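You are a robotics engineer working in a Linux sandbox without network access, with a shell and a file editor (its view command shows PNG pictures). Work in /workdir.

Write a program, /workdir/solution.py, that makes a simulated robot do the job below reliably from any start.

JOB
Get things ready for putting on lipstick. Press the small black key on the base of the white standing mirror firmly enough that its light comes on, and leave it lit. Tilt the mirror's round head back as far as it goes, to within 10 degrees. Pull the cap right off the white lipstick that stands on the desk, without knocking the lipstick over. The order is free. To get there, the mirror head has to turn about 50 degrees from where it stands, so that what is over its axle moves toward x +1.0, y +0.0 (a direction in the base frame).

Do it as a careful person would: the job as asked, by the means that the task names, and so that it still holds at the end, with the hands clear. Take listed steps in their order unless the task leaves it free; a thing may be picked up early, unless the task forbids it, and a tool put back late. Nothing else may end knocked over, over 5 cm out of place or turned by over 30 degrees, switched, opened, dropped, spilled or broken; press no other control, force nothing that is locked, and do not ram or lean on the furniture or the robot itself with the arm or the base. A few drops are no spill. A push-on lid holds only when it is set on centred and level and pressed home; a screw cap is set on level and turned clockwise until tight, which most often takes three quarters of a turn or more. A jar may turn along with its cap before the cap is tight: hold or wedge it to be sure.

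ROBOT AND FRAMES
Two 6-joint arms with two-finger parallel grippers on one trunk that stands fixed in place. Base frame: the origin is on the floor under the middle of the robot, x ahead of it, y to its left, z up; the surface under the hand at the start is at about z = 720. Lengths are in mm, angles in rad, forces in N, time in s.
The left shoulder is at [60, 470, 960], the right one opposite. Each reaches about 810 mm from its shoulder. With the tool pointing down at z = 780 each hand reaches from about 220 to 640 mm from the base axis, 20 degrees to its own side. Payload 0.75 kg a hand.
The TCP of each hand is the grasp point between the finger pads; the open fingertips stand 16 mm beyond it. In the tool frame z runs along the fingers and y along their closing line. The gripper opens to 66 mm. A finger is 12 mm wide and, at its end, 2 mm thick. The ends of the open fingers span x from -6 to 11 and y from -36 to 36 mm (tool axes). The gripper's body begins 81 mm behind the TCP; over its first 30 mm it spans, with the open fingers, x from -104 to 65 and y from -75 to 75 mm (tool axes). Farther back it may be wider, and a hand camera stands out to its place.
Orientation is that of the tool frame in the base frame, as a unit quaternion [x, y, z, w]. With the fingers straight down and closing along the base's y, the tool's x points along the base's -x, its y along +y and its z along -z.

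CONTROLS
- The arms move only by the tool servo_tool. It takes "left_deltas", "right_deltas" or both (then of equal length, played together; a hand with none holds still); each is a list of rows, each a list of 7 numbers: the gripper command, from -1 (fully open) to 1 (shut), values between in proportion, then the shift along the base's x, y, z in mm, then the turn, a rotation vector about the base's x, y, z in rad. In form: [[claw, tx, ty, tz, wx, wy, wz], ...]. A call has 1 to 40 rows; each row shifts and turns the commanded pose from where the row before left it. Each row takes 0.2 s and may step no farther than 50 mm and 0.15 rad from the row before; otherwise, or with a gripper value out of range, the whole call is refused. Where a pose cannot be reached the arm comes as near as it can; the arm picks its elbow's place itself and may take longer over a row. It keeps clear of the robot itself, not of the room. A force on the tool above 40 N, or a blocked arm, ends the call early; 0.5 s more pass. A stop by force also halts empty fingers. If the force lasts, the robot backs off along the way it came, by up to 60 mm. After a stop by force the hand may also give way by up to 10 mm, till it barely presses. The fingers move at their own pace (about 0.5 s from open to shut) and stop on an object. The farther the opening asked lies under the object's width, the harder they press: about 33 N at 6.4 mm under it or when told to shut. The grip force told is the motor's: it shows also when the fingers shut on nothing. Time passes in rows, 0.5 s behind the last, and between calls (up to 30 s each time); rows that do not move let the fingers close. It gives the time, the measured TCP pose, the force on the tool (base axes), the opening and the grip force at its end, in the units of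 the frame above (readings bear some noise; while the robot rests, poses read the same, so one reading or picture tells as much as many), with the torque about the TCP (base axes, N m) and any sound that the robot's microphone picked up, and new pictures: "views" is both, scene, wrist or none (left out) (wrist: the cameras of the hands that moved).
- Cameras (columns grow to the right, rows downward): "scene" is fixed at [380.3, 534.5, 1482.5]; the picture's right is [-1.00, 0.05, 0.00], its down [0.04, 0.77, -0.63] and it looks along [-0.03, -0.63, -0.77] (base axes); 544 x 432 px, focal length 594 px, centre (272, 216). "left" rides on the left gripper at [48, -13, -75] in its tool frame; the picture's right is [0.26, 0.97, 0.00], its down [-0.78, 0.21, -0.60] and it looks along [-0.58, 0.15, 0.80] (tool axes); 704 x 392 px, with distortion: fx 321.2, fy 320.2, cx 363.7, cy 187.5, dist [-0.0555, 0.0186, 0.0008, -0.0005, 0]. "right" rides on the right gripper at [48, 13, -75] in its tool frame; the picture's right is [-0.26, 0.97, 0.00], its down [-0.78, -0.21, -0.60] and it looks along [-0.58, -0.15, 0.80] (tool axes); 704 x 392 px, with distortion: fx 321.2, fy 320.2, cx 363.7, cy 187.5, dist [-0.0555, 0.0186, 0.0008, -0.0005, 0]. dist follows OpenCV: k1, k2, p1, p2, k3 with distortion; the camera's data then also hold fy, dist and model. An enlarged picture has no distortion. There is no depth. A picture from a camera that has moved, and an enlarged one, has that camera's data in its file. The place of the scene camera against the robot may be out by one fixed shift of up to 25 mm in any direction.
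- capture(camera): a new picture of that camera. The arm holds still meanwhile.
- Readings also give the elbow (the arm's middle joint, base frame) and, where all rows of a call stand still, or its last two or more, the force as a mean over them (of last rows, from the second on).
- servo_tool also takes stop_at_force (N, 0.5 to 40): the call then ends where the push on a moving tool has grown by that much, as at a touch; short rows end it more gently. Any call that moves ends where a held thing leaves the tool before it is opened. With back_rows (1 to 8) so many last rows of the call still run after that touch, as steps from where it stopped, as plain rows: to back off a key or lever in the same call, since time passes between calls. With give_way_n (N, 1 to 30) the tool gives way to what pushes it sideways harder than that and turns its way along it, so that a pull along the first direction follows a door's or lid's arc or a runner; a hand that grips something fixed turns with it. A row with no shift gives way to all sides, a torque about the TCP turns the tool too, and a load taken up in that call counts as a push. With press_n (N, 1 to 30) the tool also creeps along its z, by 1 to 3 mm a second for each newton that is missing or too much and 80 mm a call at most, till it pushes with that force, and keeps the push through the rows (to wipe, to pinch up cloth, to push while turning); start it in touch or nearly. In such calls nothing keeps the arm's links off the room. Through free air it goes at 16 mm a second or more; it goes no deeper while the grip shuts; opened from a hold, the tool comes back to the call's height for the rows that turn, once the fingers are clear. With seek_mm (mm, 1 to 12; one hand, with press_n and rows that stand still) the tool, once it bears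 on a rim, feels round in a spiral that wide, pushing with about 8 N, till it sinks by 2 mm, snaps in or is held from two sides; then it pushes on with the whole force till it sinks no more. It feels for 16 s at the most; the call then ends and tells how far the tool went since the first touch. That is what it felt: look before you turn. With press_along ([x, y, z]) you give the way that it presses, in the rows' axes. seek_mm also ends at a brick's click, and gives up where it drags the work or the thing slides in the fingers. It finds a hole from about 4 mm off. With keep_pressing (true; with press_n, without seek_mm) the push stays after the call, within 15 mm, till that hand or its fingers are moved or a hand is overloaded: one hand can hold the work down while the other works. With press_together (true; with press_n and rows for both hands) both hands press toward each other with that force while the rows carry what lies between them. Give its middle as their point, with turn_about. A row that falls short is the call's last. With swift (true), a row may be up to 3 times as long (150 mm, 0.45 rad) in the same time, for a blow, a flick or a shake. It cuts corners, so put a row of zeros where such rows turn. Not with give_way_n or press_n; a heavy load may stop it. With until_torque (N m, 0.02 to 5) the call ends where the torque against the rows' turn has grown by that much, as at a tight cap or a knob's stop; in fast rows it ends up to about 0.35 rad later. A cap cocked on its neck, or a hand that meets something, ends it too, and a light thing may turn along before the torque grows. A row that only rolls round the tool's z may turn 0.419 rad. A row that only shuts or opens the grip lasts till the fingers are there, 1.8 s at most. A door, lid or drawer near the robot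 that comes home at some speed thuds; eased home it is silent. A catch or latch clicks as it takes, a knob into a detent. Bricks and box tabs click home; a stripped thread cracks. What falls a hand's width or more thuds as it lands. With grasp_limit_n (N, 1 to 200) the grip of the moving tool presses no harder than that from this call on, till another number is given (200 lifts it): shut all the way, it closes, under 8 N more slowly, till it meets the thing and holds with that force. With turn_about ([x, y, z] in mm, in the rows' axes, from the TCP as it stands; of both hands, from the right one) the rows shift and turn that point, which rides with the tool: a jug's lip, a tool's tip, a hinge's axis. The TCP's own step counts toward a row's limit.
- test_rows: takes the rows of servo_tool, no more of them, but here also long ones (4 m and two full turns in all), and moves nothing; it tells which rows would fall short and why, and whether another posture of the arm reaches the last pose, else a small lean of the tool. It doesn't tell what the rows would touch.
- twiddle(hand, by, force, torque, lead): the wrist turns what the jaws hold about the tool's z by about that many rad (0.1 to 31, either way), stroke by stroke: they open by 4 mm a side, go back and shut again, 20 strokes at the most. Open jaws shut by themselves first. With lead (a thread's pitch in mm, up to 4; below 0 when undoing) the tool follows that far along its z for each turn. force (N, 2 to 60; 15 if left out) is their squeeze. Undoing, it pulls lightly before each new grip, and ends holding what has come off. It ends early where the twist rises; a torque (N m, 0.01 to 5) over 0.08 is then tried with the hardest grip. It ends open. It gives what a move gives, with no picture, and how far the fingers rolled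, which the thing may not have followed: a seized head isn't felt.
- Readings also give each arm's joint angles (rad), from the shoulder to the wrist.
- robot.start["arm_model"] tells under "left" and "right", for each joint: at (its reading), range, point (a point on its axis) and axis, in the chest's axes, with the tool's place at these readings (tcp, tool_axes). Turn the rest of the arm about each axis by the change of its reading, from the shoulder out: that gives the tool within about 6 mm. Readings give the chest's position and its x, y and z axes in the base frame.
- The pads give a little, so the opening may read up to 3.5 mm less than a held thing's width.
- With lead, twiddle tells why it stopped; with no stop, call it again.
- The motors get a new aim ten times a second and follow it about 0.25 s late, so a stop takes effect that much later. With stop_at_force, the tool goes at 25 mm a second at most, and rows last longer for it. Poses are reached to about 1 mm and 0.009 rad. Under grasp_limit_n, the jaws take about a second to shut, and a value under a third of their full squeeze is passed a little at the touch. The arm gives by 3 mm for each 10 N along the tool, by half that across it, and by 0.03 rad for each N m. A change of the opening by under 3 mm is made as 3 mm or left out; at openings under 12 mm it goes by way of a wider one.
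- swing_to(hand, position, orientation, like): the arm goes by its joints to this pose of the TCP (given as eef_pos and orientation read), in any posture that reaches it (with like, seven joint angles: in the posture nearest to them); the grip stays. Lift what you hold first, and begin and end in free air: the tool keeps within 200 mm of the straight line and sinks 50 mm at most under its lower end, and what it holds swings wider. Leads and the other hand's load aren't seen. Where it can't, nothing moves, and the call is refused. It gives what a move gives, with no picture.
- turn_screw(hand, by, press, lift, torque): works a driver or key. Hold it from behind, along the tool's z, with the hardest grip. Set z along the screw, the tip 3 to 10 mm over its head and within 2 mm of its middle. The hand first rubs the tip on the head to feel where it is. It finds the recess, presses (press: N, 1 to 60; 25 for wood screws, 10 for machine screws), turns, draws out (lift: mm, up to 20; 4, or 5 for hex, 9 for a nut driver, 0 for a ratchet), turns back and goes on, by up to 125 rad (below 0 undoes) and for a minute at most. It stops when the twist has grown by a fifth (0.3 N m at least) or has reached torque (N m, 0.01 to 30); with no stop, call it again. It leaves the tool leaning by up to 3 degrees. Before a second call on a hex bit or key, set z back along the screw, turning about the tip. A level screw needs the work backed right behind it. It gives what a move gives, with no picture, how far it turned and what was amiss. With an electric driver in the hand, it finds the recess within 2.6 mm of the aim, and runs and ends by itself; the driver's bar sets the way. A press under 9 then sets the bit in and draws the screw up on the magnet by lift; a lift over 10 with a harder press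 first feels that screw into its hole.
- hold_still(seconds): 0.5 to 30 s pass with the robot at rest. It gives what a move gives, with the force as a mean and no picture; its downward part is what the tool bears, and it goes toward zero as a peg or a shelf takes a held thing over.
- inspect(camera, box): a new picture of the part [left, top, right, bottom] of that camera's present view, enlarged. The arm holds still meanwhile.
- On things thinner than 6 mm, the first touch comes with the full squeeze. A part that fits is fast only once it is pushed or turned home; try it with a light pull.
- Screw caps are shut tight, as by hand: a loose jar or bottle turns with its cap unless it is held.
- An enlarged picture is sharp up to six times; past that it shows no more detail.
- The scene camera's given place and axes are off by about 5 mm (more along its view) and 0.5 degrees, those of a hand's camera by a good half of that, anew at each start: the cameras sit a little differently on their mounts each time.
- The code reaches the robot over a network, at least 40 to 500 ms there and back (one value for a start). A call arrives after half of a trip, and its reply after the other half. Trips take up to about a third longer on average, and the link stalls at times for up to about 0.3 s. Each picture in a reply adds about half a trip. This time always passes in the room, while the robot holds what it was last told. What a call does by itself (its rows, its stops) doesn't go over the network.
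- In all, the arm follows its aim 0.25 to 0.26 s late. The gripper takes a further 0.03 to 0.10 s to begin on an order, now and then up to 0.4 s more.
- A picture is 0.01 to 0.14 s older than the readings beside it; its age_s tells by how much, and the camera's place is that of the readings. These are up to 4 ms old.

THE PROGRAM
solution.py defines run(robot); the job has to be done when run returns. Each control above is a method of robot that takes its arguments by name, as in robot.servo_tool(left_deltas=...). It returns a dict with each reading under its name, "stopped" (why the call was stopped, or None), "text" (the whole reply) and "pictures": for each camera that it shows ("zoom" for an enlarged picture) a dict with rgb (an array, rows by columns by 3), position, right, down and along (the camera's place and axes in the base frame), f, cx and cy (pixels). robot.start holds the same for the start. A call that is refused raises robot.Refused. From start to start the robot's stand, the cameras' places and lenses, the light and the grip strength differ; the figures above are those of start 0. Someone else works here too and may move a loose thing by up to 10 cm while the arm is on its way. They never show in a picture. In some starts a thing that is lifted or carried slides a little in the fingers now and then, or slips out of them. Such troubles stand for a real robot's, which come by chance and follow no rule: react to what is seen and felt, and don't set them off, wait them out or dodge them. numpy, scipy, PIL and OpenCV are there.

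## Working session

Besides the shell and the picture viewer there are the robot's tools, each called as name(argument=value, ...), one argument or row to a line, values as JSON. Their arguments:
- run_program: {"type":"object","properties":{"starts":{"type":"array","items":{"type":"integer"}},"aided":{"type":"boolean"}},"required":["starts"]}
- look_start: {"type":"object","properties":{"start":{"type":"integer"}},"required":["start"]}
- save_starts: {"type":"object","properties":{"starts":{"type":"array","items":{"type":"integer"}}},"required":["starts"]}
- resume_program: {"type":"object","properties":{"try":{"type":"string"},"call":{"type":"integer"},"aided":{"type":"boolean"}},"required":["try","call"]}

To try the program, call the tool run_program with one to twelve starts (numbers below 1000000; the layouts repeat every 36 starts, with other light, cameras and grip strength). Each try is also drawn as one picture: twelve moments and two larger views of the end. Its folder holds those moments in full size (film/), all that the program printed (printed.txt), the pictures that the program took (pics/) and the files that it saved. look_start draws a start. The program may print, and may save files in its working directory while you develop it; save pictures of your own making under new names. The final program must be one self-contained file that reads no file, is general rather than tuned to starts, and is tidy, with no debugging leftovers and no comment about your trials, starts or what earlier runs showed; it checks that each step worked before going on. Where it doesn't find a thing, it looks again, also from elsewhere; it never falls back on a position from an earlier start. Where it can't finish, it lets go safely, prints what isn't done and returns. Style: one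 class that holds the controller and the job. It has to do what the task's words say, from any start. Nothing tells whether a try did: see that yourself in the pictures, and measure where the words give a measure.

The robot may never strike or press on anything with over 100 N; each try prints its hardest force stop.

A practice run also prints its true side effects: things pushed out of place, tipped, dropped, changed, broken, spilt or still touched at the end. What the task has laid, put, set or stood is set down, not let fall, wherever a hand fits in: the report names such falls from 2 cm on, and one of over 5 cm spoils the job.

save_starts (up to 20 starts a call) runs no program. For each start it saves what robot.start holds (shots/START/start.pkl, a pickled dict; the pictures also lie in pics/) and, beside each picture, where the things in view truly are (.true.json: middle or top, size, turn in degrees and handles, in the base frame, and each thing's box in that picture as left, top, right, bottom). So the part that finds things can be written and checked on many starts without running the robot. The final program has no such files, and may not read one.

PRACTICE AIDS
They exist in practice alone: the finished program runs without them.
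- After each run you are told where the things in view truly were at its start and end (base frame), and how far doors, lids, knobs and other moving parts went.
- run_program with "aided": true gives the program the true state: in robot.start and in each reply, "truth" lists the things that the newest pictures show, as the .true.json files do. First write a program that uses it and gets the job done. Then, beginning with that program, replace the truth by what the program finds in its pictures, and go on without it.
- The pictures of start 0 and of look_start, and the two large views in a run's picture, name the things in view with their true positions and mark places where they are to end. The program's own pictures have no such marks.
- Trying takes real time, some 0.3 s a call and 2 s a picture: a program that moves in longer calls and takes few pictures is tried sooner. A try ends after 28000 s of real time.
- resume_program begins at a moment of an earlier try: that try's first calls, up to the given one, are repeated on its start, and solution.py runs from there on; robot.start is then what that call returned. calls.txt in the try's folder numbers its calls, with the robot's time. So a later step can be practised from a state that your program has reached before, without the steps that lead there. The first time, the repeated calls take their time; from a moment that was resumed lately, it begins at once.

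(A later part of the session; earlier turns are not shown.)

```bash
cd /workdir && sed -n 1,400p solution.py
```

```text
"""Lights the standing mirror, uncaps the lipstick and tilts the mirror's head back.

The joint readings have unknown zero offsets, so one Kalman filter estimates them together with the
places of the things, by matching the things' outlines to edges in the hand cameras' pictures.
Lengths are in mm, angles in rad unless a name or comment says degrees.
"""
import cv2
import numpy as np
from scipy.spatial import KDTree
from scipy.spatial.distance import cdist
from scipy.spatial.transform import Rotation

AHEAD, LEFT, UP = np.eye(3)
HANDS = ("left", "right")
SIDE = {"left": 1, "right": -1}

# The arm and its gripper.
JOINTS = [0, 1, 3, 4, 5, 6]                      # the readings that belong to moving joints
BENT = np.array([0, 0, np.pi / 2, 0, 0, 0])      # reference posture of the kinematic model
STIFFNESS = np.array([43, 265, 227, 10, 37, 10]) * 1e3   # N mm per rad
PLAY = np.array([2.5, 17, 9, 4, 7, 7]) * 1e-3    # how far a joint's aim must lead before friction lets it move
FULL_OPEN, NARROW = 66.0, 32.0
SHELF_X, SHELF_Z = 200.0, 835.0                  # the front and top of the robot's own stand
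HIGH_X, HIGH_Z = 270.0, 1050.0                   # where the hands wait and look over the desk
TIP = np.array([7.0, 0.0, 17.0])                 # the fingertips' corner on the camera's side
FINGER_EDGES = [((12.8, 14.8, -10.0), (7.1, 4.0, 17.0)),   # y counts outward from the pad
                ((7.1, 0.0, 17.0), (-2.05, 0.0, 17.1)),
                ((-2.05, 0.0, 17.1), (-8.75, 1.85, -1.4))]
FINGER_HULLS = [[(7.1, 0, 17), (7.1, 4, 17), (-2, 0, 17), (26, 0, -48), (26, 22, -48), (-26, 0, -48)],
                [(x, y, z) for x, z in ((19, -27), (0, -27), (-26, -55), (24, -66)) for y in (0, 27)]]

# The things, from their foot on the desk; the mirror's x points to its back, its y along the axle.
DESK_Z = 720.0
KEY = np.array([-42.0, 0.0, 18.0])
AXLE = np.array([0.0, 0.0, 210.0])
KEY_R, BASE_R, BASE_H, HEAD_R, GLASS_R, HEAD_HALF = 8.6, 66.2, 16.0, 90.2, 69.7, 8.3
POST_Y, BAR_Z, TUBE_R = 105.1, 31.5, 9.2
RING_RADII = 87.2, 71.8                          # the edges of the light round the glass
FULL_TILT = np.radians(60)
STICK_R, BAND_Z, BODY_H, CAP_H, SLEEVE_R, SLEEVE_H = 9.0, 23.3, 29.0, 44.0, 7.0, 36.0
STICK_H = BODY_H + CAP_H
HOLD, PULL = (5.0, 3.5), (57.0, 3.0)             # grasps: height of the fingertips' corner, and how far past the axis
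CAP_LIFT, CAP_ASIDE = 56.0, 65.0                 # how high the cap is lifted, and how far from the lipstick it is stood
CLUTTER_H = 70.0                                 # the height taken for whatever else stands near the lipstick
BRIGHTER, WARMER = np.eye(3)[:2]                 # how a picture's tones change outward across an edge

# The filter's state, with the spread of each entry before anything is seen. An arm's entries are its joint zeros,
# shoulder shift, tool shift, tool turn and camera shift. The left waist and shoulder define the frame.
JOINT_SPREAD, HAND_SPREAD = [.012, .012, .07, .03, .02], [1] * 3 + [.006] * 3 + [2.5, 2.5, 4.5]
SPREAD = {"left": [1e-4] + JOINT_SPREAD + [.01] * 3 + HAND_SPREAD,
          "right": [.035] + JOINT_SPREAD + [20, 4, 3] + HAND_SPREAD,
          "desk": [6],
          "mirror": [150, 150, .2, .15],             # x, y, yaw, tilt of the head
          "stick": [150, 150, .2, .004, .004]}       # x, y, height, lean about x and y
NUDGE = {"mirror": [8, 8, .05, .05], "stick": [3, 3, 0, 0, 0], "body": [3, 3, 0, 0, 0]}


def unit(v):
    return v / np.maximum(np.linalg.norm(v, axis=-1, keepdims=True), 1e-12)


def dot(a, b):
    return np.sum(a * b, axis=-1)


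def apply(matrix, v):
    return np.einsum("...ij,...j->...i", matrix, v)


def transposed(matrix):
    return np.swapaxes(matrix, -1, -2)


def turn(vector):
    """Rotation matrices of rotation vectors."""
    vector = np.asarray(vector, float)
    return Rotation.from_rotvec(vector.reshape(-1, 3)).as_matrix().reshape(vector.shape + (3,))


def turn_between(start, end):
    """Rotation vectors, in base axes, that lead from one orientation to another."""
    step = end @ transposed(start)
    return Rotation.from_matrix(step.reshape(-1, 3, 3)).as_rotvec().reshape(step.shape[:-1])


def angle_about(axis, a, b):
    return np.arctan2(dot(np.cross(a, b), axis), dot(a, b) - dot(a, axis) * dot(b, axis))


def heading(azimuth):
    a = np.radians(azimuth)
    return np.stack([np.cos(a), np.sin(a), 0 * a], -1)


def pointing(azimuth, pitch):
    """Tool axes with the fingers heading to azimuth, pitch below level (degrees), the camera underneath."""
    azimuth, pitch = np.broadcast_arrays(azimuth, np.radians(pitch))
    z = heading(azimuth) * np.cos(pitch)[..., None] - UP * np.sin(pitch)[..., None]
    y = heading(azimuth + 90)
    return np.stack([np.cross(y, z), y, z], -1)


def spokes(axis, count):
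    a = np.arange(count)[:, None] * 2 * np.pi / count
    return np.cos(a) * np.cross(LEFT, axis) + np.sin(a) * LEFT


def circle(centre, axis, radius, count):
    """Points and tangents of a circle whose axis is square to y."""
    out = spokes(axis, count)
    return centre + radius * out, np.cross(axis, out)


def disc_outline(centre, axis, radius, half, edge, eye, count):
    """Silhouette of a thick disc with rounded edges."""
    out = spokes(axis, count)
    sight = eye - centre - radius * out
    rise = np.arctan(-dot(sight, out) / (dot(sight, axis) + 1e-9))[:, None]
    points = (radius - edge + edge * np.cos(rise)) * out + (np.sign(rise) * (half - edge) + edge * np.sin(rise)) * axis
    return centre + points, np.cross(axis, out)


def rod_outline(start, end, radius, eye, count):
    """The two silhouette lines of a round rod."""
    start, end = np.asarray(start, float), np.asarray(end, float)
    along = unit(end - start)
    sight = eye - start - dot(eye - start, along) * along
    near = min(radius / np.linalg.norm(sight), 1.0)
    front, side = near * unit(sight), np.sqrt(1 - near ** 2) * np.cross(along, unit(sight))
    line = np.linspace(start, end, count)
    points = np.vstack([line + radius * (front + side), line + radius * (front - side)])
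    return points, np.repeat([along, -along], count, axis=0)


def cylinder_distance(points, centre, axis, radius, half):
    along = dot(points - centre, axis)
    out = np.sqrt(np.maximum(dot(points - centre, points - centre) - along ** 2, 0)) - radius
    along = np.abs(along) - half
    return np.hypot(np.maximum(out, 0), np.maximum(along, 0)) + np.minimum(np.maximum(out, along), 0)


def other(hand):
    return HANDS[1 - HANDS.index(hand)]


def sample(image, uv):
    """Bilinear values of an image at any array of pixel places."""
    flat = uv.reshape(-1, uv.shape[-2], 2).astype(np.float32)
    values = cv2.remap(image, flat[..., 0], flat[..., 1], cv2.INTER_LINEAR, borderMode=cv2.BORDER_REPLICATE)
    return values.reshape(uv.shape[:-1] + image.shape[2:])


class LipstickJob:
    """The controller of both arms and the job's three steps. A step that can't go on raises RuntimeError."""

    def __init__(self, robot):
        self.robot = robot
        self.reply = robot.start
        self.troubles = RuntimeError, np.linalg.LinAlgError, robot.Refused
        self.random = np.random.default_rng(0)
        self.arms = {hand: self.read_arm(hand) for hand in HANDS}
        self.opening = dict.fromkeys(HANDS, FULL_OPEN)
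        self.slack, self.load = ({hand: np.zeros(6) for hand in HANDS} for _ in range(2))
        self.push = dict.fromkeys(HANDS, 0.0)
        ends = np.cumsum([len(spread) for spread in SPREAD.values()])
        self.slot = {name: np.arange(end - len(SPREAD[name]), end) for name, end in zip(SPREAD, ends)}
        self.slot.update(head=self.slot["mirror"], body=self.slot["stick"])
        self.state = np.zeros(ends[-1])
        self.state[self.slot["desk"]] = DESK_Z
        self.state[self.slot["mirror"][3]] = FULL_TILT - np.radians(50)
        self.cov = np.diag(np.concatenate(list(SPREAD.values())) ** 2)
        self.known = set()
        self.doubts = []                             # the things that a close look has failed to confirm
        self.views = []                              # the latest few pictures
        self.sounds = ""
        self.lit = False
        self.key_force = 0                           # the least force of the next press on the key
        self.cap_spot = None                         # where the cap is stood, once it has been pulled
        self.tilt_goal = None                        # how far the hand went when it last turned the mirror's head

    # ---------------------------------------------------------------- kinematics

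    def read_arm(self, hand):
        """The arm's model, brought to the reference posture, and its camera's nominal mount."""
        start = self.robot.start
        model, chest = start["arm_model"][hand], np.array(start["chest position"])
        arm = {"at": np.array(model["at"])[JOINTS], "range": np.array(model["range"])[JOINTS],
               "points": np.array(model["point"])[JOINTS] + chest, "axes": unit(np.array(model["axis"])[JOINTS]),
               "tcp": np.array(model["tcp"]) + chest,
               "frame": Rotation.from_matrix(np.array(model["tool_axes"]).T).as_matrix()}
        picture = start["pictures"][hand]
        lens = Rotation.from_matrix(np.c_[picture["right"], picture["down"], picture["along"]]).as_matrix()
        arm["eye"], arm["lens"] = arm["frame"].T @ (picture["position"] - arm["tcp"]), arm["frame"].T @ lens
        arm["tcp"], arm["frame"], arm["points"], arm["axes"] = self.chain(arm, BENT)
        arm["at"] = BENT
        return arm

    @staticmethod
    def chain(arm, q):
        """TCP, tool axes, joint points and joint axes of the nominal arm at joint angles q."""
        steps = turn((q - arm["at"])[..., None] * arm["axes"])
        frame, shift = np.broadcast_to(np.eye(3), q.shape[:-1] + (3, 3)), np.zeros(q.shape[:-1] + (3,))
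        points, axes = [], []
        for j, (point, axis) in enumerate(zip(arm["points"], arm["axes"])):
            points.append(frame @ point + shift)
            axes.append(frame @ axis)
            frame = frame @ steps[..., j, :, :]
            shift = points[-1] - frame @ point
        return frame @ arm["tcp"] + shift, frame @ arm["frame"], np.stack(points, -2), np.stack(axes, -2)

    def joints(self, hand):
        return np.array(self.reply[hand + "_joint angles"])[JOINTS]

    def pose(self, hand, q=None, state=None):
        """Where the tool truly is at joint readings q, as far as the filter knows."""
        fault = (self.state if state is None else state)[self.slot[hand]]
        tcp, frame, _, _ = self.chain(self.arms[hand], (self.joints(hand) if q is None else q) + fault[:6])
        return tcp + fault[6:9] + frame @ fault[9:12], frame @ turn(fault[12:15])

    def solve(self, hand, tcp, frame):
        """Joint readings that truly put the tool at a pose, and how far they keep off limits and singularities."""
        arm, fault = self.arms[hand], self.state[self.slot[hand]]
        axes, (_, shoulder, elbow, _, wrist, _) = arm["axes"], arm["points"]
        frame = frame @ turn(-fault[12:15])
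        reach = tcp - fault[6:9] - frame @ (fault[9:12] + arm["frame"].T @ (arm["tcp"] - wrist)) - shoulder
        upper, fore = elbow - shoulder, wrist - elbow
        waist = angle_about(axes[0], wrist - shoulder, reach)
        cosine = (dot(reach, reach) - upper @ upper - fore @ fore) / (2 * np.linalg.norm(upper) * np.linalg.norm(fore))
        bend = np.arccos(np.clip(cosine, -1, 1)) - angle_about(axes[2], upper, fore)
        swung, bent = turn(waist[..., None] * axes[0]), turn(bend[..., None] * axes[2])
        lift = angle_about(axes[1], upper + bent @ fore, apply(transposed(swung), reach))
        basis = np.c_[axes[3], axes[4], np.cross(axes[3], axes[4])]
        m = transposed(swung @ turn(lift[..., None] * axes[1]) @ bent @ basis) @ frame @ arm["frame"].T @ basis
        roll, spin = np.arctan2(m[..., 1, 0], -m[..., 2, 0]), np.arctan2(m[..., 0, 1], m[..., 0, 2])
        flex = np.arccos(np.clip(m[..., 0, 0], -1, 1))
        q = np.stack(np.broadcast_arrays(waist, lift, bend, roll, flex, spin * np.sign(axes[5] @ axes[3])), -1)
        q = q + BENT - fault[:6]
        room = np.minimum(q - arm["range"][:, 0], arm["range"][:, 1] - q).min(-1)
        return q, np.minimum(room, np.minimum(q[..., 4] - .15, q[..., 2] - .2))

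    # ---------------------------------------------------------------- moving

    def sag(self, hand, q, push):
        """How far the joints' aims must lead for the fingertips to push upward with a force (N)."""
        tcp, frame, points, axes = self.chain(self.arms[hand], q)
        return push * np.cross(axes, tcp + frame @ TIP - points)[:, 2] / STIFFNESS

    def servo(self, hand, steps):
        """Plays steps of the tool, each split up as far as a row's limits ask."""
        sizes = np.maximum(np.linalg.norm(steps[:, :3], axis=1) / 45, np.linalg.norm(steps[:, 3:], axis=1) / .14)
        parts = np.maximum(np.ceil(sizes), 1).astype(int)
        steps = np.repeat(steps / parts[:, None], parts, axis=0)
        rows = np.c_[np.full(len(steps), 1 - 2 * self.opening[hand] / FULL_OPEN), steps].tolist()
        for first in range(0, len(rows), 40):
            self.reply = self.robot.servo_tool(**{hand + "_deltas": rows[first:first + 40]})
            self.sounds += "".join(line for line in self.reply["text"].splitlines() if line.startswith("heard"))
            if self.reply["stopped"]:
                self.slack[hand], self.load[hand], self.push[hand] = np.zeros(6), np.zeros(6), 0.0
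                raise RuntimeError(f"the {hand} hand {self.reply['stopped']}")

    def follow(self, hand, path, push=0.0):
        """Sends an arm through joint readings, making up for the joints' play, and ends with an upward push (N)."""
        q, slack = self.joints(hand), self.slack[hand]
        aims = [q + slack + self.load[hand]]
        forces = np.linspace(self.push[hand], push, len(path) + 1)[1:]
        for point, step, force in zip(path, np.diff([q, *path], axis=0), forces):
            slack, load = np.clip(slack + 12 * step, -PLAY, PLAY), self.sag(hand, point, force)
            aims.append(point + slack + load)
        tcps, frames, _, _ = self.chain(self.arms[hand], np.array(aims))
        self.servo(hand, np.c_[np.diff(tcps, axis=0), turn_between(frames[:-1], frames[1:])])
        self.push[hand], self.load[hand] = push, load
        self.slack[hand] = np.clip(aims[-1] - load - self.joints(hand), -PLAY, PLAY)

    def miss(self, hand, q):
        """How far the fingertips are from where joint readings q would put them; a degree counts as a millimetre."""
        (tcp, wanted), (frame, axes) = self.pose(hand, np.array([self.joints(hand), q]))
        distance = np.linalg.norm(tcp - wanted + (frame - axes) @ TIP)
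        return max(distance, np.degrees(np.linalg.norm(turn_between(frame, axes))))

    def settle(self, hand, q, tolerance=1.0):
        """Corrects what is missing to joint readings q. The joints stick and slip, so the tolerance widens."""
        for leeway in np.linspace(1, 2.4, 8):
            if self.miss(hand, q) < tolerance * leeway:
                break
            self.follow(hand, [q], self.push[hand])

    def slide(self, hand, tcp, frame, pace=8.0, push=0.0, tolerance=1.0):
        """Moves the tool along a straight line, by pace mm a row."""
        start, axes = self.pose(hand)
        swing = turn_between(axes, frame)
        length = max(np.linalg.norm(tcp - start), 250 * np.linalg.norm(swing), 1.5 * abs(push - self.push[hand]))
        shares = np.linspace(0, 1, int(length / pace) + 2)[1:, None]
        path, room = self.solve(hand, start + shares * (tcp - start), turn(shares * swing) @ axes)
        if room[-1] < -.1:
            raise RuntimeError(f"the {hand} hand can't reach {np.round(tcp)}")
        self.follow(hand, path, push)
        self.settle(hand, path[-1], tolerance)

    def shift(self, hand, step, **options):
        tcp, frame = self.pose(hand)
        self.slide(hand, tcp + step, frame, **options)

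    def grip(self, hand, opening):
        self.opening[hand] = opening
        self.servo(hand, np.zeros((3, 6)))

    def holds(self, hand):
        return self.opening[hand] == 0 and 12 < self.reply[hand + "_opening"] < 22

    def seize(self, hand, what):
        """Shuts the fingers in two stages, so that they meet a thing gently."""
        self.grip(hand, 26)
        self.grip(hand, 0)
        if not self.holds(hand):
            raise RuntimeError(f"the {hand} hand missed {what}")

    # ---------------------------------------------------------------- the things

    def desk(self):
        return self.state[self.slot["desk"]][0]

    def place(self, thing, state=None):
        """The foot and the axes of a thing."""
        state = self.state if state is None else state
        values, desk = state[self.slot[thing]], state[self.slot["desk"]][0]
        if thing in ("mirror", "head"):
            return np.array([values[0], values[1], desk]), turn(values[2] * UP)
        return values[:3] + desk * UP, turn([values[3], values[4], 0])

    def tilt(self):
        return self.state[self.slot["mirror"]][3]

    @staticmethod
    def head_outline(eye, back, count):
        return disc_outline(AXLE - .5 * back, back, HEAD_R, HEAD_HALF, 3.2, eye, count)

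    def mirror_outline(self, eye, tilt):
        back = turn(tilt * LEFT) @ AHEAD
        face, facing = AXLE - HEAD_HALF * back, unit(AXLE - eye) @ back > .3
        parts = [circle(KEY - .7 * UP, UP, KEY_R, 16),
                 disc_outline(BASE_H / 2 * UP, UP, BASE_R, BASE_H / 2, 2.3, eye, 48),
                 rod_outline([0, -80, BAR_Z], [0, 80, BAR_Z], TUBE_R, eye, 10),
                 rod_outline([0, POST_Y, 70], [0, POST_Y, 195], TUBE_R, eye, 10),
                 rod_outline([0, -POST_Y, 70], [0, -POST_Y, 195], TUBE_R, eye, 10)]
        if self.lit and facing and tilt < FULL_TILT / 2:   # the light outshines a face that stands in shade
            parts += [circle(face, back, radius, 48) for radius in RING_RADII]
        else:
            parts += [self.head_outline(eye, back, 48), circle(face, back, GLASS_R, 48)]
        points, tangents = map(np.vstack, zip(*parts))
        part = np.repeat(np.arange(len(parts)), [len(p) for p, _ in parts])
        sight = eye - points
        faces = np.sort((dot(AXLE - points, back) + np.array([[-1], [1]]) * HEAD_HALF) / (sight @ back + 1e-9), axis=0)
        share = np.clip(dot(AXLE - points, sight) / dot(sight, sight), *faces)
        behind_head = (share > 0) & (np.linalg.norm(points + share[:, None] * sight - AXLE, axis=1) < HEAD_R + 4)
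        share = -points[:, 0] / (sight[:, 0] + 1e-9)
        _, y, z = np.abs(points + share[:, None] * sight - BAR_Z * UP).T
        behind_bar = (share > 0) & (z < 16) & (y < POST_Y + TUBE_R)
        hidden = behind_head & (part < 5) | behind_bar & (part < 2) | (part == 6) & ~facing
        return points, tangents, np.zeros_like(points), ~hidden

    @staticmethod
    def tube_outline(eye, height, rings):
        """An upright tube of the lipstick's width, with the near halves of rings, given as height: change of tone."""
        parts = [rod_outline(2 * UP, (height - 2) * UP, STICK_R, eye, max(int(height / 4), 8))]
        parts += [circle(z * UP, UP, STICK_R - .2, 20) for z in rings]
        points, tangents = map(np.vstack, zip(*parts))
        changes = np.repeat([WARMER, *rings.values()], [len(p) for p, _ in parts], axis=0)
        shown = dot(points[:, :2], unit(eye[:2])) > .4 * STICK_R
        shown[:len(parts[0][0])] = True
        if eye[2] > STICK_H + 25:
            shown |= points[:, 2] == STICK_H
        return points, tangents, changes, shown

    def outline(self, view, thing, state):
        """A thing's edges in the base frame: points, tangents, changes of tone (zero for any), and which show."""
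        if thing == "fingers":
            foot, axes = self.pose(view["hand"], view["q"], state)
            lines = [(np.add(line, [0, view["half"], 0]) * [1, side, 1])[::side]
                     for side in (1, -1) for line in FINGER_EDGES]
            points = np.vstack([np.linspace(a, b, 14)[2:-2] for a, b in lines])
            tangents = np.repeat([unit(b - a) for a, b in lines], 10, axis=0)
            changes, shown = np.tile(BRIGHTER, (len(points), 1)), np.ones(len(points), bool)
            return foot + points @ axes.T, tangents @ axes.T, changes, shown
        foot, axes = self.place(thing, state)
        eye = axes.T @ (self.camera(view, state)[0] - foot)
        if thing == "mirror":
            points, tangents, *rest = self.mirror_outline(eye, state[self.slot[thing]][3])
        elif thing == "head":
            points, tangents = self.head_outline(eye, turn(state[self.slot[thing]][3] * LEFT) @ AHEAD, 80)
            rest = np.zeros_like(points), np.ones(len(points), bool)
        elif thing == "body":
            points, tangents, *rest = self.tube_outline(eye, BAND_Z, {0: WARMER, BAND_Z: -WARMER})
        else:
            rings = {0: WARMER, BAND_Z: -WARMER, BODY_H: WARMER, STICK_H: WARMER / 2 - BRIGHTER}
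            points, tangents, *rest = self.tube_outline(eye, STICK_H, rings)
        return foot + points @ axes.T, tangents @ axes.T, *rest

    # ---------------------------------------------------------------- pictures

    def camera(self, view, state=None):
```

```bash
cd /workdir && sed -n 400,780p solution.py
```

```text
    def camera(self, view, state=None):
        state = self.state if state is None else state
        arm, (tcp, frame) = self.arms[view["hand"]], self.pose(view["hand"], view["q"], state)
        axes = frame @ arm["lens"]
        return tcp + frame @ arm["eye"] + axes @ state[self.slot[view["hand"]]][15:], axes

    def project(self, view, points, state=None):
        """Pixel places of base-frame points; what lies behind the camera lands far outside the picture."""
        eye, axes = self.camera(view, state)
        local, picture = (points - eye) @ axes, view["picture"]
        depth = np.maximum(local[..., 2], 2)
        x, y = local[..., 0] / depth, local[..., 1] / depth
        k1, k2, p1, p2, k3 = picture.get("dist", np.zeros(5))
        r = np.minimum(x * x + y * y, 4)
        grow = 1 + r * (k1 + r * (k2 + r * k3))
        x, y = x * grow + p1 * 2 * x * y + p2 * (r + 2 * x * x), y * grow + p1 * (r + 2 * y * y) + p2 * 2 * x * y
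        uv = np.stack([picture["cx"] + picture["f"] * x, picture["cy"] + picture.get("fy", picture["f"]) * y], -1)
        return np.clip(uv, -1e4, 1e4)

    @staticmethod
    def lookup(image, uv, layer=Ellipsis):
        """Nearest pixel values; zero outside the picture."""
        u, v = np.moveaxis(np.round(uv).astype(int), -1, 0)
        rows, columns = image.shape[-2:]
        inside = (u >= 2) & (u < columns - 2) & (v >= 2) & (v < rows - 2)
        return image[layer, np.clip(v, 0, rows - 1), np.clip(u, 0, columns - 1)] * inside

    def make_view(self, hand, picture):
        """A picture with its joint readings, its log brightness and colour, and the part that no gripper hides."""
        logs = np.log(cv2.GaussianBlur(picture["rgb"].astype(np.float32), (0, 0), .8) + 12)
        red, green, blue = np.moveaxis(logs, -1, 0)
        view = {"hand": hand, "picture": picture, "q": self.joints(hand), "half": self.reply[hand + "_opening"] / 2,
                "tones": np.dstack([logs.mean(2), 1.5 * (red - blue), 1.5 * green - .75 * (red + blue)]),
                "glare": cv2.dilate(picture["rgb"].min(2), np.ones((9, 9))),
                "free": np.ones(red.shape, bool), "edges": {}, "found": set()}
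        if hand not in self.known and self.match(view, "fingers"):
            self.known.add(hand)
        hidden = np.zeros(red.shape, np.uint8)
        tcp, frame = self.pose(hand)
        for side in (1, -1):
            for hull in FINGER_HULLS:
                corners = self.project(view, tcp + (np.add(hull, view["half"] * LEFT) * [1, side, 1]) @ frame.T)
                cv2.fillConvexPoly(hidden, cv2.convexHull(corners.astype(np.int32)), 1)
        eye, (centres, radii) = self.camera(view)[0], self.hand_balls(other(hand))
        distances = np.linalg.norm(centres - eye, axis=1)
        depth = np.linalg.norm(self.pose(other(hand))[0] - eye) if self.holds(other(hand)) else np.inf
        for (u, v), radius, distance in zip(self.project(view, centres), radii, distances):
            if distance < depth:                     # what lies behind a held thing doesn't hide it
                cv2.circle(hidden, (int(u), int(v)), int(picture["f"] * radius / distance) + 1, 1, -1)
        view["free"] = cv2.dilate(hidden, np.ones((9, 9))) == 0
        return view

    @staticmethod
    def edge_layers(view, width):
        """For each of 8 directions, how much more edge lies within width pixels than is usual thereabouts."""
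        if width not in view["edges"]:
            du, dv = (cv2.Sobel(view["tones"], cv2.CV_32F, *order, scale=1 / 8) for order in ((1, 0), (0, 1)))
            layers = []
            for angle in np.arange(8) * np.pi / 8:
                c, s = float(np.cos(angle)), float(np.sin(angle))
                edge = np.linalg.norm(c * du + s * dv, axis=2) - 1.5 * np.linalg.norm(c * dv - s * du, axis=2)
                edge = cv2.dilate(np.clip(edge / .04, 0, 1) * view["free"], np.ones((width, width)))
                edge = cv2.GaussianBlur(edge, (0, 0), width / 2)
                layers.append((edge - .7 * cv2.blur(edge, (6 * width, 6 * width))) * view["free"])
            view["edges"][width] = np.array(layers)
        return view["edges"][width]

    @staticmethod
    def nearest_edges(view, uv, normals, changes, reach):
        """Offset along each normal to the likeliest edge, and that edge's strength."""
        steps = np.arange(-reach - 1.5, reach + 1.51, .5)
        line = uv[:, None] + steps[:, None] * normals[:, None]
        along = 1.5 * normals[:, None, ::-1] * [-1, 1]
        profile = sum(sample(view["tones"], line + side * along) for side in (-1, 0, 1)) / 3
        slope, steps = (profile[:, 4:] - profile[:, :-4]) / 2, steps[3:-3]
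        expected = np.maximum(dot(slope, changes[:, None]), 0)
        slope = expected + np.linalg.norm(slope, axis=2) * (.35 if changes.any() else 1)
        before, here, after = slope[:, :-2], slope[:, 1:-1], slope[:, 2:]
        peaks = here * (here >= before) * (here > after)
        best = np.arange(len(uv)), np.argmax(np.minimum(peaks, .05 + peaks / 4) * np.exp(-(steps / reach) ** 2), axis=1)
        fine = (before - after)[best] / np.minimum((before - 2 * here + after)[best], -1e-9) / 4
        return steps[best[1]] + np.clip(fine, -.5, .5), peaks[best]

    def linearise(self, view, thing, state, entries):
        """The seen outline's pixels, normals, changes of tone and expected errors, and how entries move it."""
        points, tangents, changes, shown = self.outline(view, thing, state)
        uv = self.project(view, points, state)
        shown = shown & self.lookup(view["free"], uv)
        normals = unit(self.project(view, points + .2 * tangents, state) - uv)[:, ::-1] * [-1, 1]
        slopes = []
        for entry in entries:
            nudged = state + 1e-5 * (np.arange(len(state)) == entry)
            slopes.append((self.project(view, self.outline(view, thing, nudged)[0], nudged) - uv) / 1e-5)
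        distances = np.linalg.norm(points - self.camera(view, state)[0], axis=1)
        blur = np.clip(170 / distances, 1, 1 if thing == "fingers" else 2)
        blur[self.lookup(view["glare"], uv) > 245] = 2
        return uv[shown], normals[shown], changes[shown], blur[shown], np.stack(slopes, -1)[shown]

    def rough_fit(self, view, thing, prior, own, entries):
        """The best of many random states about the prior, judged by the edges near the outline."""
        state = prior.copy()
        for width, shrink in ((11, 1.2), (7, .4), (4, .15)):
            uv, normals, _, _, slopes = self.linearise(view, thing, state, entries)
            draws = shrink * self.random.normal(size=(3000, len(entries))) @ np.linalg.cholesky(own).T
            shifts = np.einsum("pck,dk->dpc", slopes, draws, optimize=True)
            if len(uv) and shifts.std() > width / 8:
                layer = np.round(np.arctan2(normals[:, 1], normals[:, 0]) * 8 / np.pi).astype(int) % 8
                scores = self.lookup(self.edge_layers(view, width), uv + shifts, layer).sum(1)
                state[entries] += draws[np.argmax(scores)]
        return state

    def fine_fit(self, view, thing, state, prior, cov, entries, least):
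        """Iterated Kalman update. Gives the share of the outline that lies on edges, the state and its covariance."""
        for reach in (7, 6, 5, 4, 3, 3):
            uv, normals, changes, blur, slopes = self.linearise(view, thing, state, entries)
            if len(uv) < least:
                return 0.0, prior, cov
            offsets, strength = self.nearest_edges(view, uv, normals, changes, reach)
            weights = np.sqrt(np.minimum(strength / .04, 1) / (1 + (4 * offsets / reach / blur) ** 2)) / blur
            rows = np.zeros((len(uv), len(state)))
            rows[:, entries] = np.einsum("pc,pck->pk", normals, slopes) * weights[:, None]
            gain = np.linalg.solve(rows @ cov @ rows.T + np.eye(len(uv)), rows @ cov).T
            state = prior + gain @ (weights * offsets + rows @ (state - prior))
        change = (state - prior)[entries]
        plausible = change @ np.linalg.solve(cov[np.ix_(entries, entries)], change) < 60
        cov = cov - gain @ rows @ cov
        hits = (np.abs(offsets) < 1.2 * blur) & (strength > .012)
        dazzled = ~hits & (self.lookup(view["glare"], uv) > 225)
        return plausible * hits.sum() / (len(uv) - dazzled.sum() / 2), state, (cov + cov.T) / 2

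    def align(self, view, thing, prior, cov, least=None):
        """Fits a thing's outline to the picture, from the prior and, if that isn't convincing, from wider searches."""
        arm = self.slot[view["hand"]]
        entries = arm[15:] if thing == "fingers" else np.r_[arm, self.slot["desk"], self.slot[thing]]
        least = least or (60 if thing == "mirror" else 24)
        fits = [self.fine_fit(view, thing, prior, prior, cov, entries, least)]
        while len(fits) < 4 and fits[-1][0] < .92:
            start = self.rough_fit(view, thing, prior, cov[np.ix_(entries, entries)], entries)
            fits.append(self.fine_fit(view, thing, start, prior, cov, entries, least))
        return max(fits, key=lambda fit: fit[0])

    def loosen(self, entries, spread):
        """Tells the filter that these entries may have changed by about so much."""
        self.cov[entries, entries] += np.square(spread)

    def match(self, view, thing):
        """Looks for a thing where it is expected, or nudged a little from there, and learns from it if it is found."""
        fit = self.align(view, thing, self.state, self.cov)
        if fit[0] < .8 and thing in NUDGE:
            cov, entries = self.cov.copy(), self.slot[thing]
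            cov[entries, entries] += np.square(NUDGE[thing])
            nudged = self.align(view, thing, self.state, cov)
            if nudged[0] > fit[0] + .1:
                fit = nudged
        return self.accept(view, thing, *fit)

    def accept(self, view, thing, share, state, cov):
        if share < (.68 if thing in ("mirror", "fingers") else .6):
            return False
        self.state, self.cov = state, cov
        self.known.add(thing)
        view["found"].add(thing)
        return True

    def likeness(self, view, thing, spots, state=None):
        """From 0 to 1, how well the colours at each spot on the desk fit the mirror's key or the capped lipstick."""
        def tones(offsets):
            uv = self.project(view, spots[:, None] + offsets, state)
            values = sample(view["tones"], uv)
            return values[..., 0], values[..., 1], self.lookup(view["free"], uv)

        if thing == "mirror":
            key, _, seen = tones(KEY[2] * UP + 6 * spokes(UP, 8))
            base, warmth, clear = tones(BASE_H * UP + 15 * spokes(UP, 12))
            marks = [(np.sort(base, axis=1)[:, 1] - key.mean(1)) / .8, seen.all(1), clear.mean(1),
                     (self.desk_warmth(view) - warmth.mean(1)) / .2]
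        else:
            eye = self.camera(view, state)[0]
            front = unit((eye - spots) * [1, 1, 0])[:, None] * STICK_R
            side = np.cross(UP, front)
            _, wall, clear = tones(front + np.linspace(BODY_H + 6, STICK_H - 4, 5)[:, None] * UP)
            _, band, shown = tones(front + np.linspace(BAND_Z, BODY_H, 4)[:, None] * UP)
            _, body, _ = tones(front + np.array([[14], [18]]) * UP)
            flanks = [tones(sign * 1.5 * side + np.array([[6], [16], [30]]) * UP)[1] for sign in (1, -1)]
            marks = [clear.mean(1), shown.all(1), (band.max(1) - np.maximum(wall.mean(1), body.mean(1))) / .15]
            marks += [(flank.max(1) - wall.max(1)) / .15 for flank in flanks]
            if eye[2] > self.desk() + STICK_H + 25:
                lid, warmth, seen = tones(STICK_H * UP + 5.5 * spokes(UP, 8))
                marks += [seen.mean(1), (lid.min(1) - 4.9) / .3, 1.3 - np.ptp(lid, axis=1) / .3,
                          (self.desk_warmth(view) - warmth.max(1)) / .2]
        return np.prod(np.clip(marks, 0, 1), axis=0)

    def desk_spots(self, view, pitch):
        """A grid of places on the desk, as far as the picture shows them."""
        spots = np.mgrid[180:750:pitch, -500:500:pitch].reshape(2, -1).T @ np.eye(2, 3) + self.desk() * UP
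        return spots[self.lookup(view["free"], self.project(view, spots))]

    def desk_warmth(self, view):
        if "warmth" not in view:
            warmth = self.lookup(view["tones"][..., 1], self.project(view, self.desk_spots(view, 10)))
            view["warmth"] = np.percentile(warmth, 70) if len(warmth) else 0.0
        return view["warmth"]

    def search(self, view, thing):
        """Looks for a thing anywhere in the picture, whatever was known of its place."""
        entries, fits = self.slot[thing], []
        cov = self.cov.copy()
        cov[entries, :] = cov[:, entries] = 0
        cov[entries, entries] = np.square(SPREAD[thing])
        spots = self.desk_spots(view, 3)
        if len(spots) < 4:
            return False
        scores = np.concatenate([self.likeness(view, thing, part) for part in np.array_split(spots, 4)])
        while len(fits) < 4 and scores.max() > .1 and not (fits and fits[-1][0] > .85):
            spot = spots[np.argmax(scores)]
            scores[np.linalg.norm(spots - spot, axis=1) < 12] = 0
            state, mark = self.state.copy(), KEY if thing == "mirror" else 30 * UP
            state[entries] = np.r_[spot[:2] - mark[:2], (0, self.tilt()) if thing == "mirror" else (0, 0, 0)]

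            def mark_pixel(values):
                foot, axes = self.place(thing, values)
                return self.project(view, foot + axes @ mark, values)

            nudges = 1e-5 * np.eye(len(state))
            rows = np.transpose([mark_pixel(state + nudge) - mark_pixel(state) for nudge in nudges]) / 1e-5
            pinned = cov - cov @ rows.T @ np.linalg.solve(rows @ cov @ rows.T + 16 * np.eye(2), rows @ cov)
            share, state, after = self.align(view, thing, state, (pinned + pinned.T) / 2)
            if thing == "stick":
                share *= self.likeness(view, thing, self.place(thing, state)[0][None], state)[0] > .3
            fits.append((share, state, after))
        return bool(fits) and self.accept(view, thing, *max(fits, key=lambda fit: fit[0]))

    # ---------------------------------------------------------------- clearances

    def hand_balls(self, hand, q=None, opening=None):
        """Centres and radii of balls that cover a hand and its forearm, as it stands or at joint readings q."""
        q = self.joints(hand) if q is None else q
        opening = self.reply[hand + "_opening"] if opening is None else opening
        balls = [(x, y, -94, 17) for x in (-15, 15) for y in np.linspace(-62, 62, 7)]
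        balls += [(-82, 0, -112, 30), (-45, 0, -112, 20), (52, 13 if hand == "right" else -13, -82, 14)]
        balls += [(0, 0, z, 36) for z in (-130, -165, -200)]
        for z in (15, 9, 2, -7, -18, -31, -46, -65):
            width, radius = min(4.6 + .36 * (17 - z), 26), min(1.5 + .12 * (17 - z), 9)
            balls += [(2.5 + x * (width - radius), side * (opening / 2 + radius), z, radius)
                      for x in (-1, 1) for side in (-1, 1)]
        balls = np.array(balls)
        tcp, frame = self.pose(hand, q)
        points = self.chain(self.arms[hand], q + self.state[self.slot[hand]][:6])[2]
        forearm = np.linspace(points[..., 4, :], points[..., 2, :], 7, axis=-2)[..., 1:, :]
        centres = np.concatenate([tcp[..., None, :] + balls[:, :3] @ transposed(frame), forearm], -2)
        return centres, np.r_[balls[:, 3], [30] * 6]

    def solids(self):
        """The known things as named cylinders: centre, axis, radius and half length."""
        solids = []
        if "mirror" in self.known:
            foot, axes = self.place("mirror")
            back = turn(self.tilt() * LEFT) @ AHEAD
            parts = [("base", BASE_H / 2 * UP, UP, BASE_R, BASE_H / 2), ("head", AXLE, back, HEAD_R, HEAD_HALF),
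                     ("yoke", BAR_Z * UP, LEFT, TUBE_R, POST_Y)]
            for post in (-POST_Y * LEFT, POST_Y * LEFT):
                parts += [("yoke", post + 126 * UP, UP, TUBE_R, 96), ("yoke", post + AXLE, LEFT, 10, 16)]
            solids += [(name, foot + axes @ centre, axes @ axis, *size) for name, centre, axis, *size in parts]
        if "stick" in self.known:
            solids.append(("stick", self.place("stick")[0] + STICK_H / 2 * UP, UP, STICK_R, STICK_H / 2))
        if self.cap_spot is not None:
            solids.append(("cap", self.cap_spot + CAP_H / 2 * UP, UP, STICK_R, CAP_H / 2))
        return solids

    def gap(self, hand, q, opening=None, skip=()):
        """The smallest gap round a hand at any array of joint readings, leaving out what skip names."""
        centres, radii = self.hand_balls(hand, q, opening)
        x, _, z = np.moveaxis(centres, -1, 0)
        gaps = [np.maximum(x - SHELF_X, z - SHELF_Z), z - self.desk() + 15 * ("desk" in skip)]
        gaps += [cylinder_distance(centres, *shape) for name, *shape in self.solids() if name not in skip]
        if other(hand) not in skip:
            gaps.append(self.ball_distance(centres, *self.hand_balls(other(hand))))
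        return (np.min(gaps, axis=0) - radii).min(-1)

    @staticmethod
    def ball_distance(points, centres, radii):
        distances = cdist(points.reshape(-1, 3), centres) - radii
        return distances.min(1).reshape(points.shape[:-1])

    def map_clutter(self):
        """The places on the desk that the latest pictures show, but none of them as bare wood."""
        cells = np.moveaxis(np.mgrid[230:750:5, -500:500:5], 0, -1) @ np.eye(2, 3) + self.desk() * UP
        seen, bare = np.zeros((2, *cells.shape[:2]), bool)
        for view in self.views:
            brightness, warmth, _ = cv2.split(view["tones"])
            smooth = cv2.morphologyEx(brightness, cv2.MORPH_GRADIENT, np.ones((3, 3))) < .08
            wood = cv2.erode(np.uint8(view["free"] & smooth & (warmth > .6 * self.desk_warmth(view))), np.ones((5, 5)))
            uv = self.project(view, cells)
            seen |= self.lookup(view["free"], uv)
            bare |= self.lookup(wood > 0, uv)
        for thing, radius in (("mirror", BASE_R), ("stick", STICK_R)):
            bare |= np.linalg.norm(cells - self.place(thing)[0], axis=-1) < radius + 20
        taken = cv2.morphologyEx(np.uint8(seen & ~bare), cv2.MORPH_OPEN, np.ones((3, 3)))
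        return KDTree(cells[taken > 0, :2])

    def clutter_gap(self, hand, q, clutter):
        centres, radii = self.hand_balls(hand, q, NARROW)
        beside = clutter.query(centres[..., :2], distance_upper_bound=80)[0]
        return (np.hypot(beside, np.maximum(centres[..., 2] - self.desk() - CLUTTER_H, 0)) - radii).min(-1)

    def travel(self, hand, goal):
        """Goes to joint readings by the shortest clear way, directly or through one other posture."""
        start, limits = self.joints(hand), self.arms[hand]["range"]
        ends = self.gap(hand, np.array([start, goal]))
        best = -np.inf, None
        for spread, count in ((0, 1), (.1, 60), (.25, 200), (.45, 400)):
            vias = (start + goal) / 2 + spread * self.random.normal(size=(count, 6)) * [.7, 1, 1, 1, 1, .5]
            vias = np.clip(vias, np.maximum(limits[:, 0], [-9, -9, .2, -9, .25, -9]), limits[:, 1])
            ways = np.concatenate([np.linspace(start, vias, 11, axis=1), np.linspace(vias, goal, 11, axis=1)[:, 1:]], 1)
            tcps, frames = self.pose(hand, ways)
            lengths = np.linalg.norm(np.diff(tcps, axis=1), axis=2)
            lengths = np.maximum(lengths, 250 * np.linalg.norm(turn_between(frames[:, :-1], frames[:, 1:]), axis=2))
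            gone = np.c_[np.zeros(count), np.cumsum(lengths, axis=1)]
            wanted = np.minimum(30, np.minimum(ends[0] - 3 + .2 * gone, ends[1] - 3 + .2 * (gone[:, -1:] - gone)))
            lack = np.maximum(wanted - self.gap(hand, ways), 0).max(1)
            pick = np.argmax(-lack - gone[:, -1] / 100)
            best = max(best, (-lack[pick], ways[pick], gone[pick]), key=lambda way: way[0])
            if best[0] > -2:
                break
        lack, way, gone = best
        if lack < -15:
            raise RuntimeError(f"the {hand} hand has no clear way")
        marks = np.linspace(0, gone[-1], int(gone[-1] / 28) + 3)[1:]
        self.follow(hand, np.transpose([np.interp(marks, gone, joint) for joint in way.T]))

    def gaze(self, hand, target, azimuth, pitch, distance):
        """Clear joint readings that show a target between the open fingertips, as nearly as can be as asked."""
        turns, leans, zooms = (grid.ravel() for grid in np.mgrid[-60:61:10, -24:25:8, 0:5])
        frames, eye = pointing(azimuth + turns, pitch + leans), self.arms[hand]["eye"]
        sight = eye + (distance + 35 * zooms[:, None]) * unit(TIP * UP - eye)
        q, room = self.solve(hand, target - apply(frames, sight), frames)
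        lack = np.maximum(30 - self.gap(hand, q), 0)
        costs = np.abs(turns) / 10 + np.abs(leans) / 6 + 2 * zooms + lack / 2 + 100 * ((room < .1) | (lack > 18))
        if costs.min() >= 100:
            raise RuntimeError(f"the {hand} hand can't get a view of {np.round(target)}")
        return q[np.argmin(costs)]

    # ---------------------------------------------------------------- finding things

    def look(self, hand):
        self.loosen(self.slot[hand][9:15], [.5] * 3 + [.0015] * 3)
        self.views = self.views[-5:] + [self.make_view(hand, self.robot.capture(camera=hand)["pictures"][hand])]
        return self.views[-1]

    def look_at(self, hand, thing, gaze):
        """A view of a thing from one side: azimuth, pitch and distance."""
        middle = self.place(thing)[0] + (100 if thing == "mirror" else 35) * UP
        self.travel(hand, self.gaze(hand, middle, *gaze))
        return self.look(hand)

    def park(self, hand):
        q = self.solve(hand, np.array([HIGH_X, 240 * SIDE[hand], HIGH_Z]), pointing(0, 90))[0]
        if self.miss(hand, q) > 20:
            self.travel(hand, q)

    def scan(self, hand, thing):
        """Looks over the desk from high up until a thing is found."""
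        side = SIDE[hand]
        for y, azimuth, pitch in ((150, 0, 90), (50, 0, 90), (280, 0, 90), (150, -25, 85), (150, 25, 85), (-30, 0, 90)):
            q, room = self.solve(hand, np.array([HIGH_X, y * side, HIGH_Z]), pointing(azimuth * side, pitch))
            if room > 0 and self.gap(hand, q) > 15:
                self.travel(hand, q)
                if self.search(self.look(hand), thing):
                    return
        raise RuntimeError(f"the {thing} wasn't found")

    def study(self, hand, thing, gazes):
        """Looks at a thing from several sides, and anew if it isn't where it was. Gives the last view."""
        self.park(other(hand))
        if thing not in self.known:
            self.scan(hand, thing)
        for _ in range(4):
            hits = 0
            for gaze in gazes:
                view = self.look_at(hand, thing, gaze)
                if self.match(view, thing):
```

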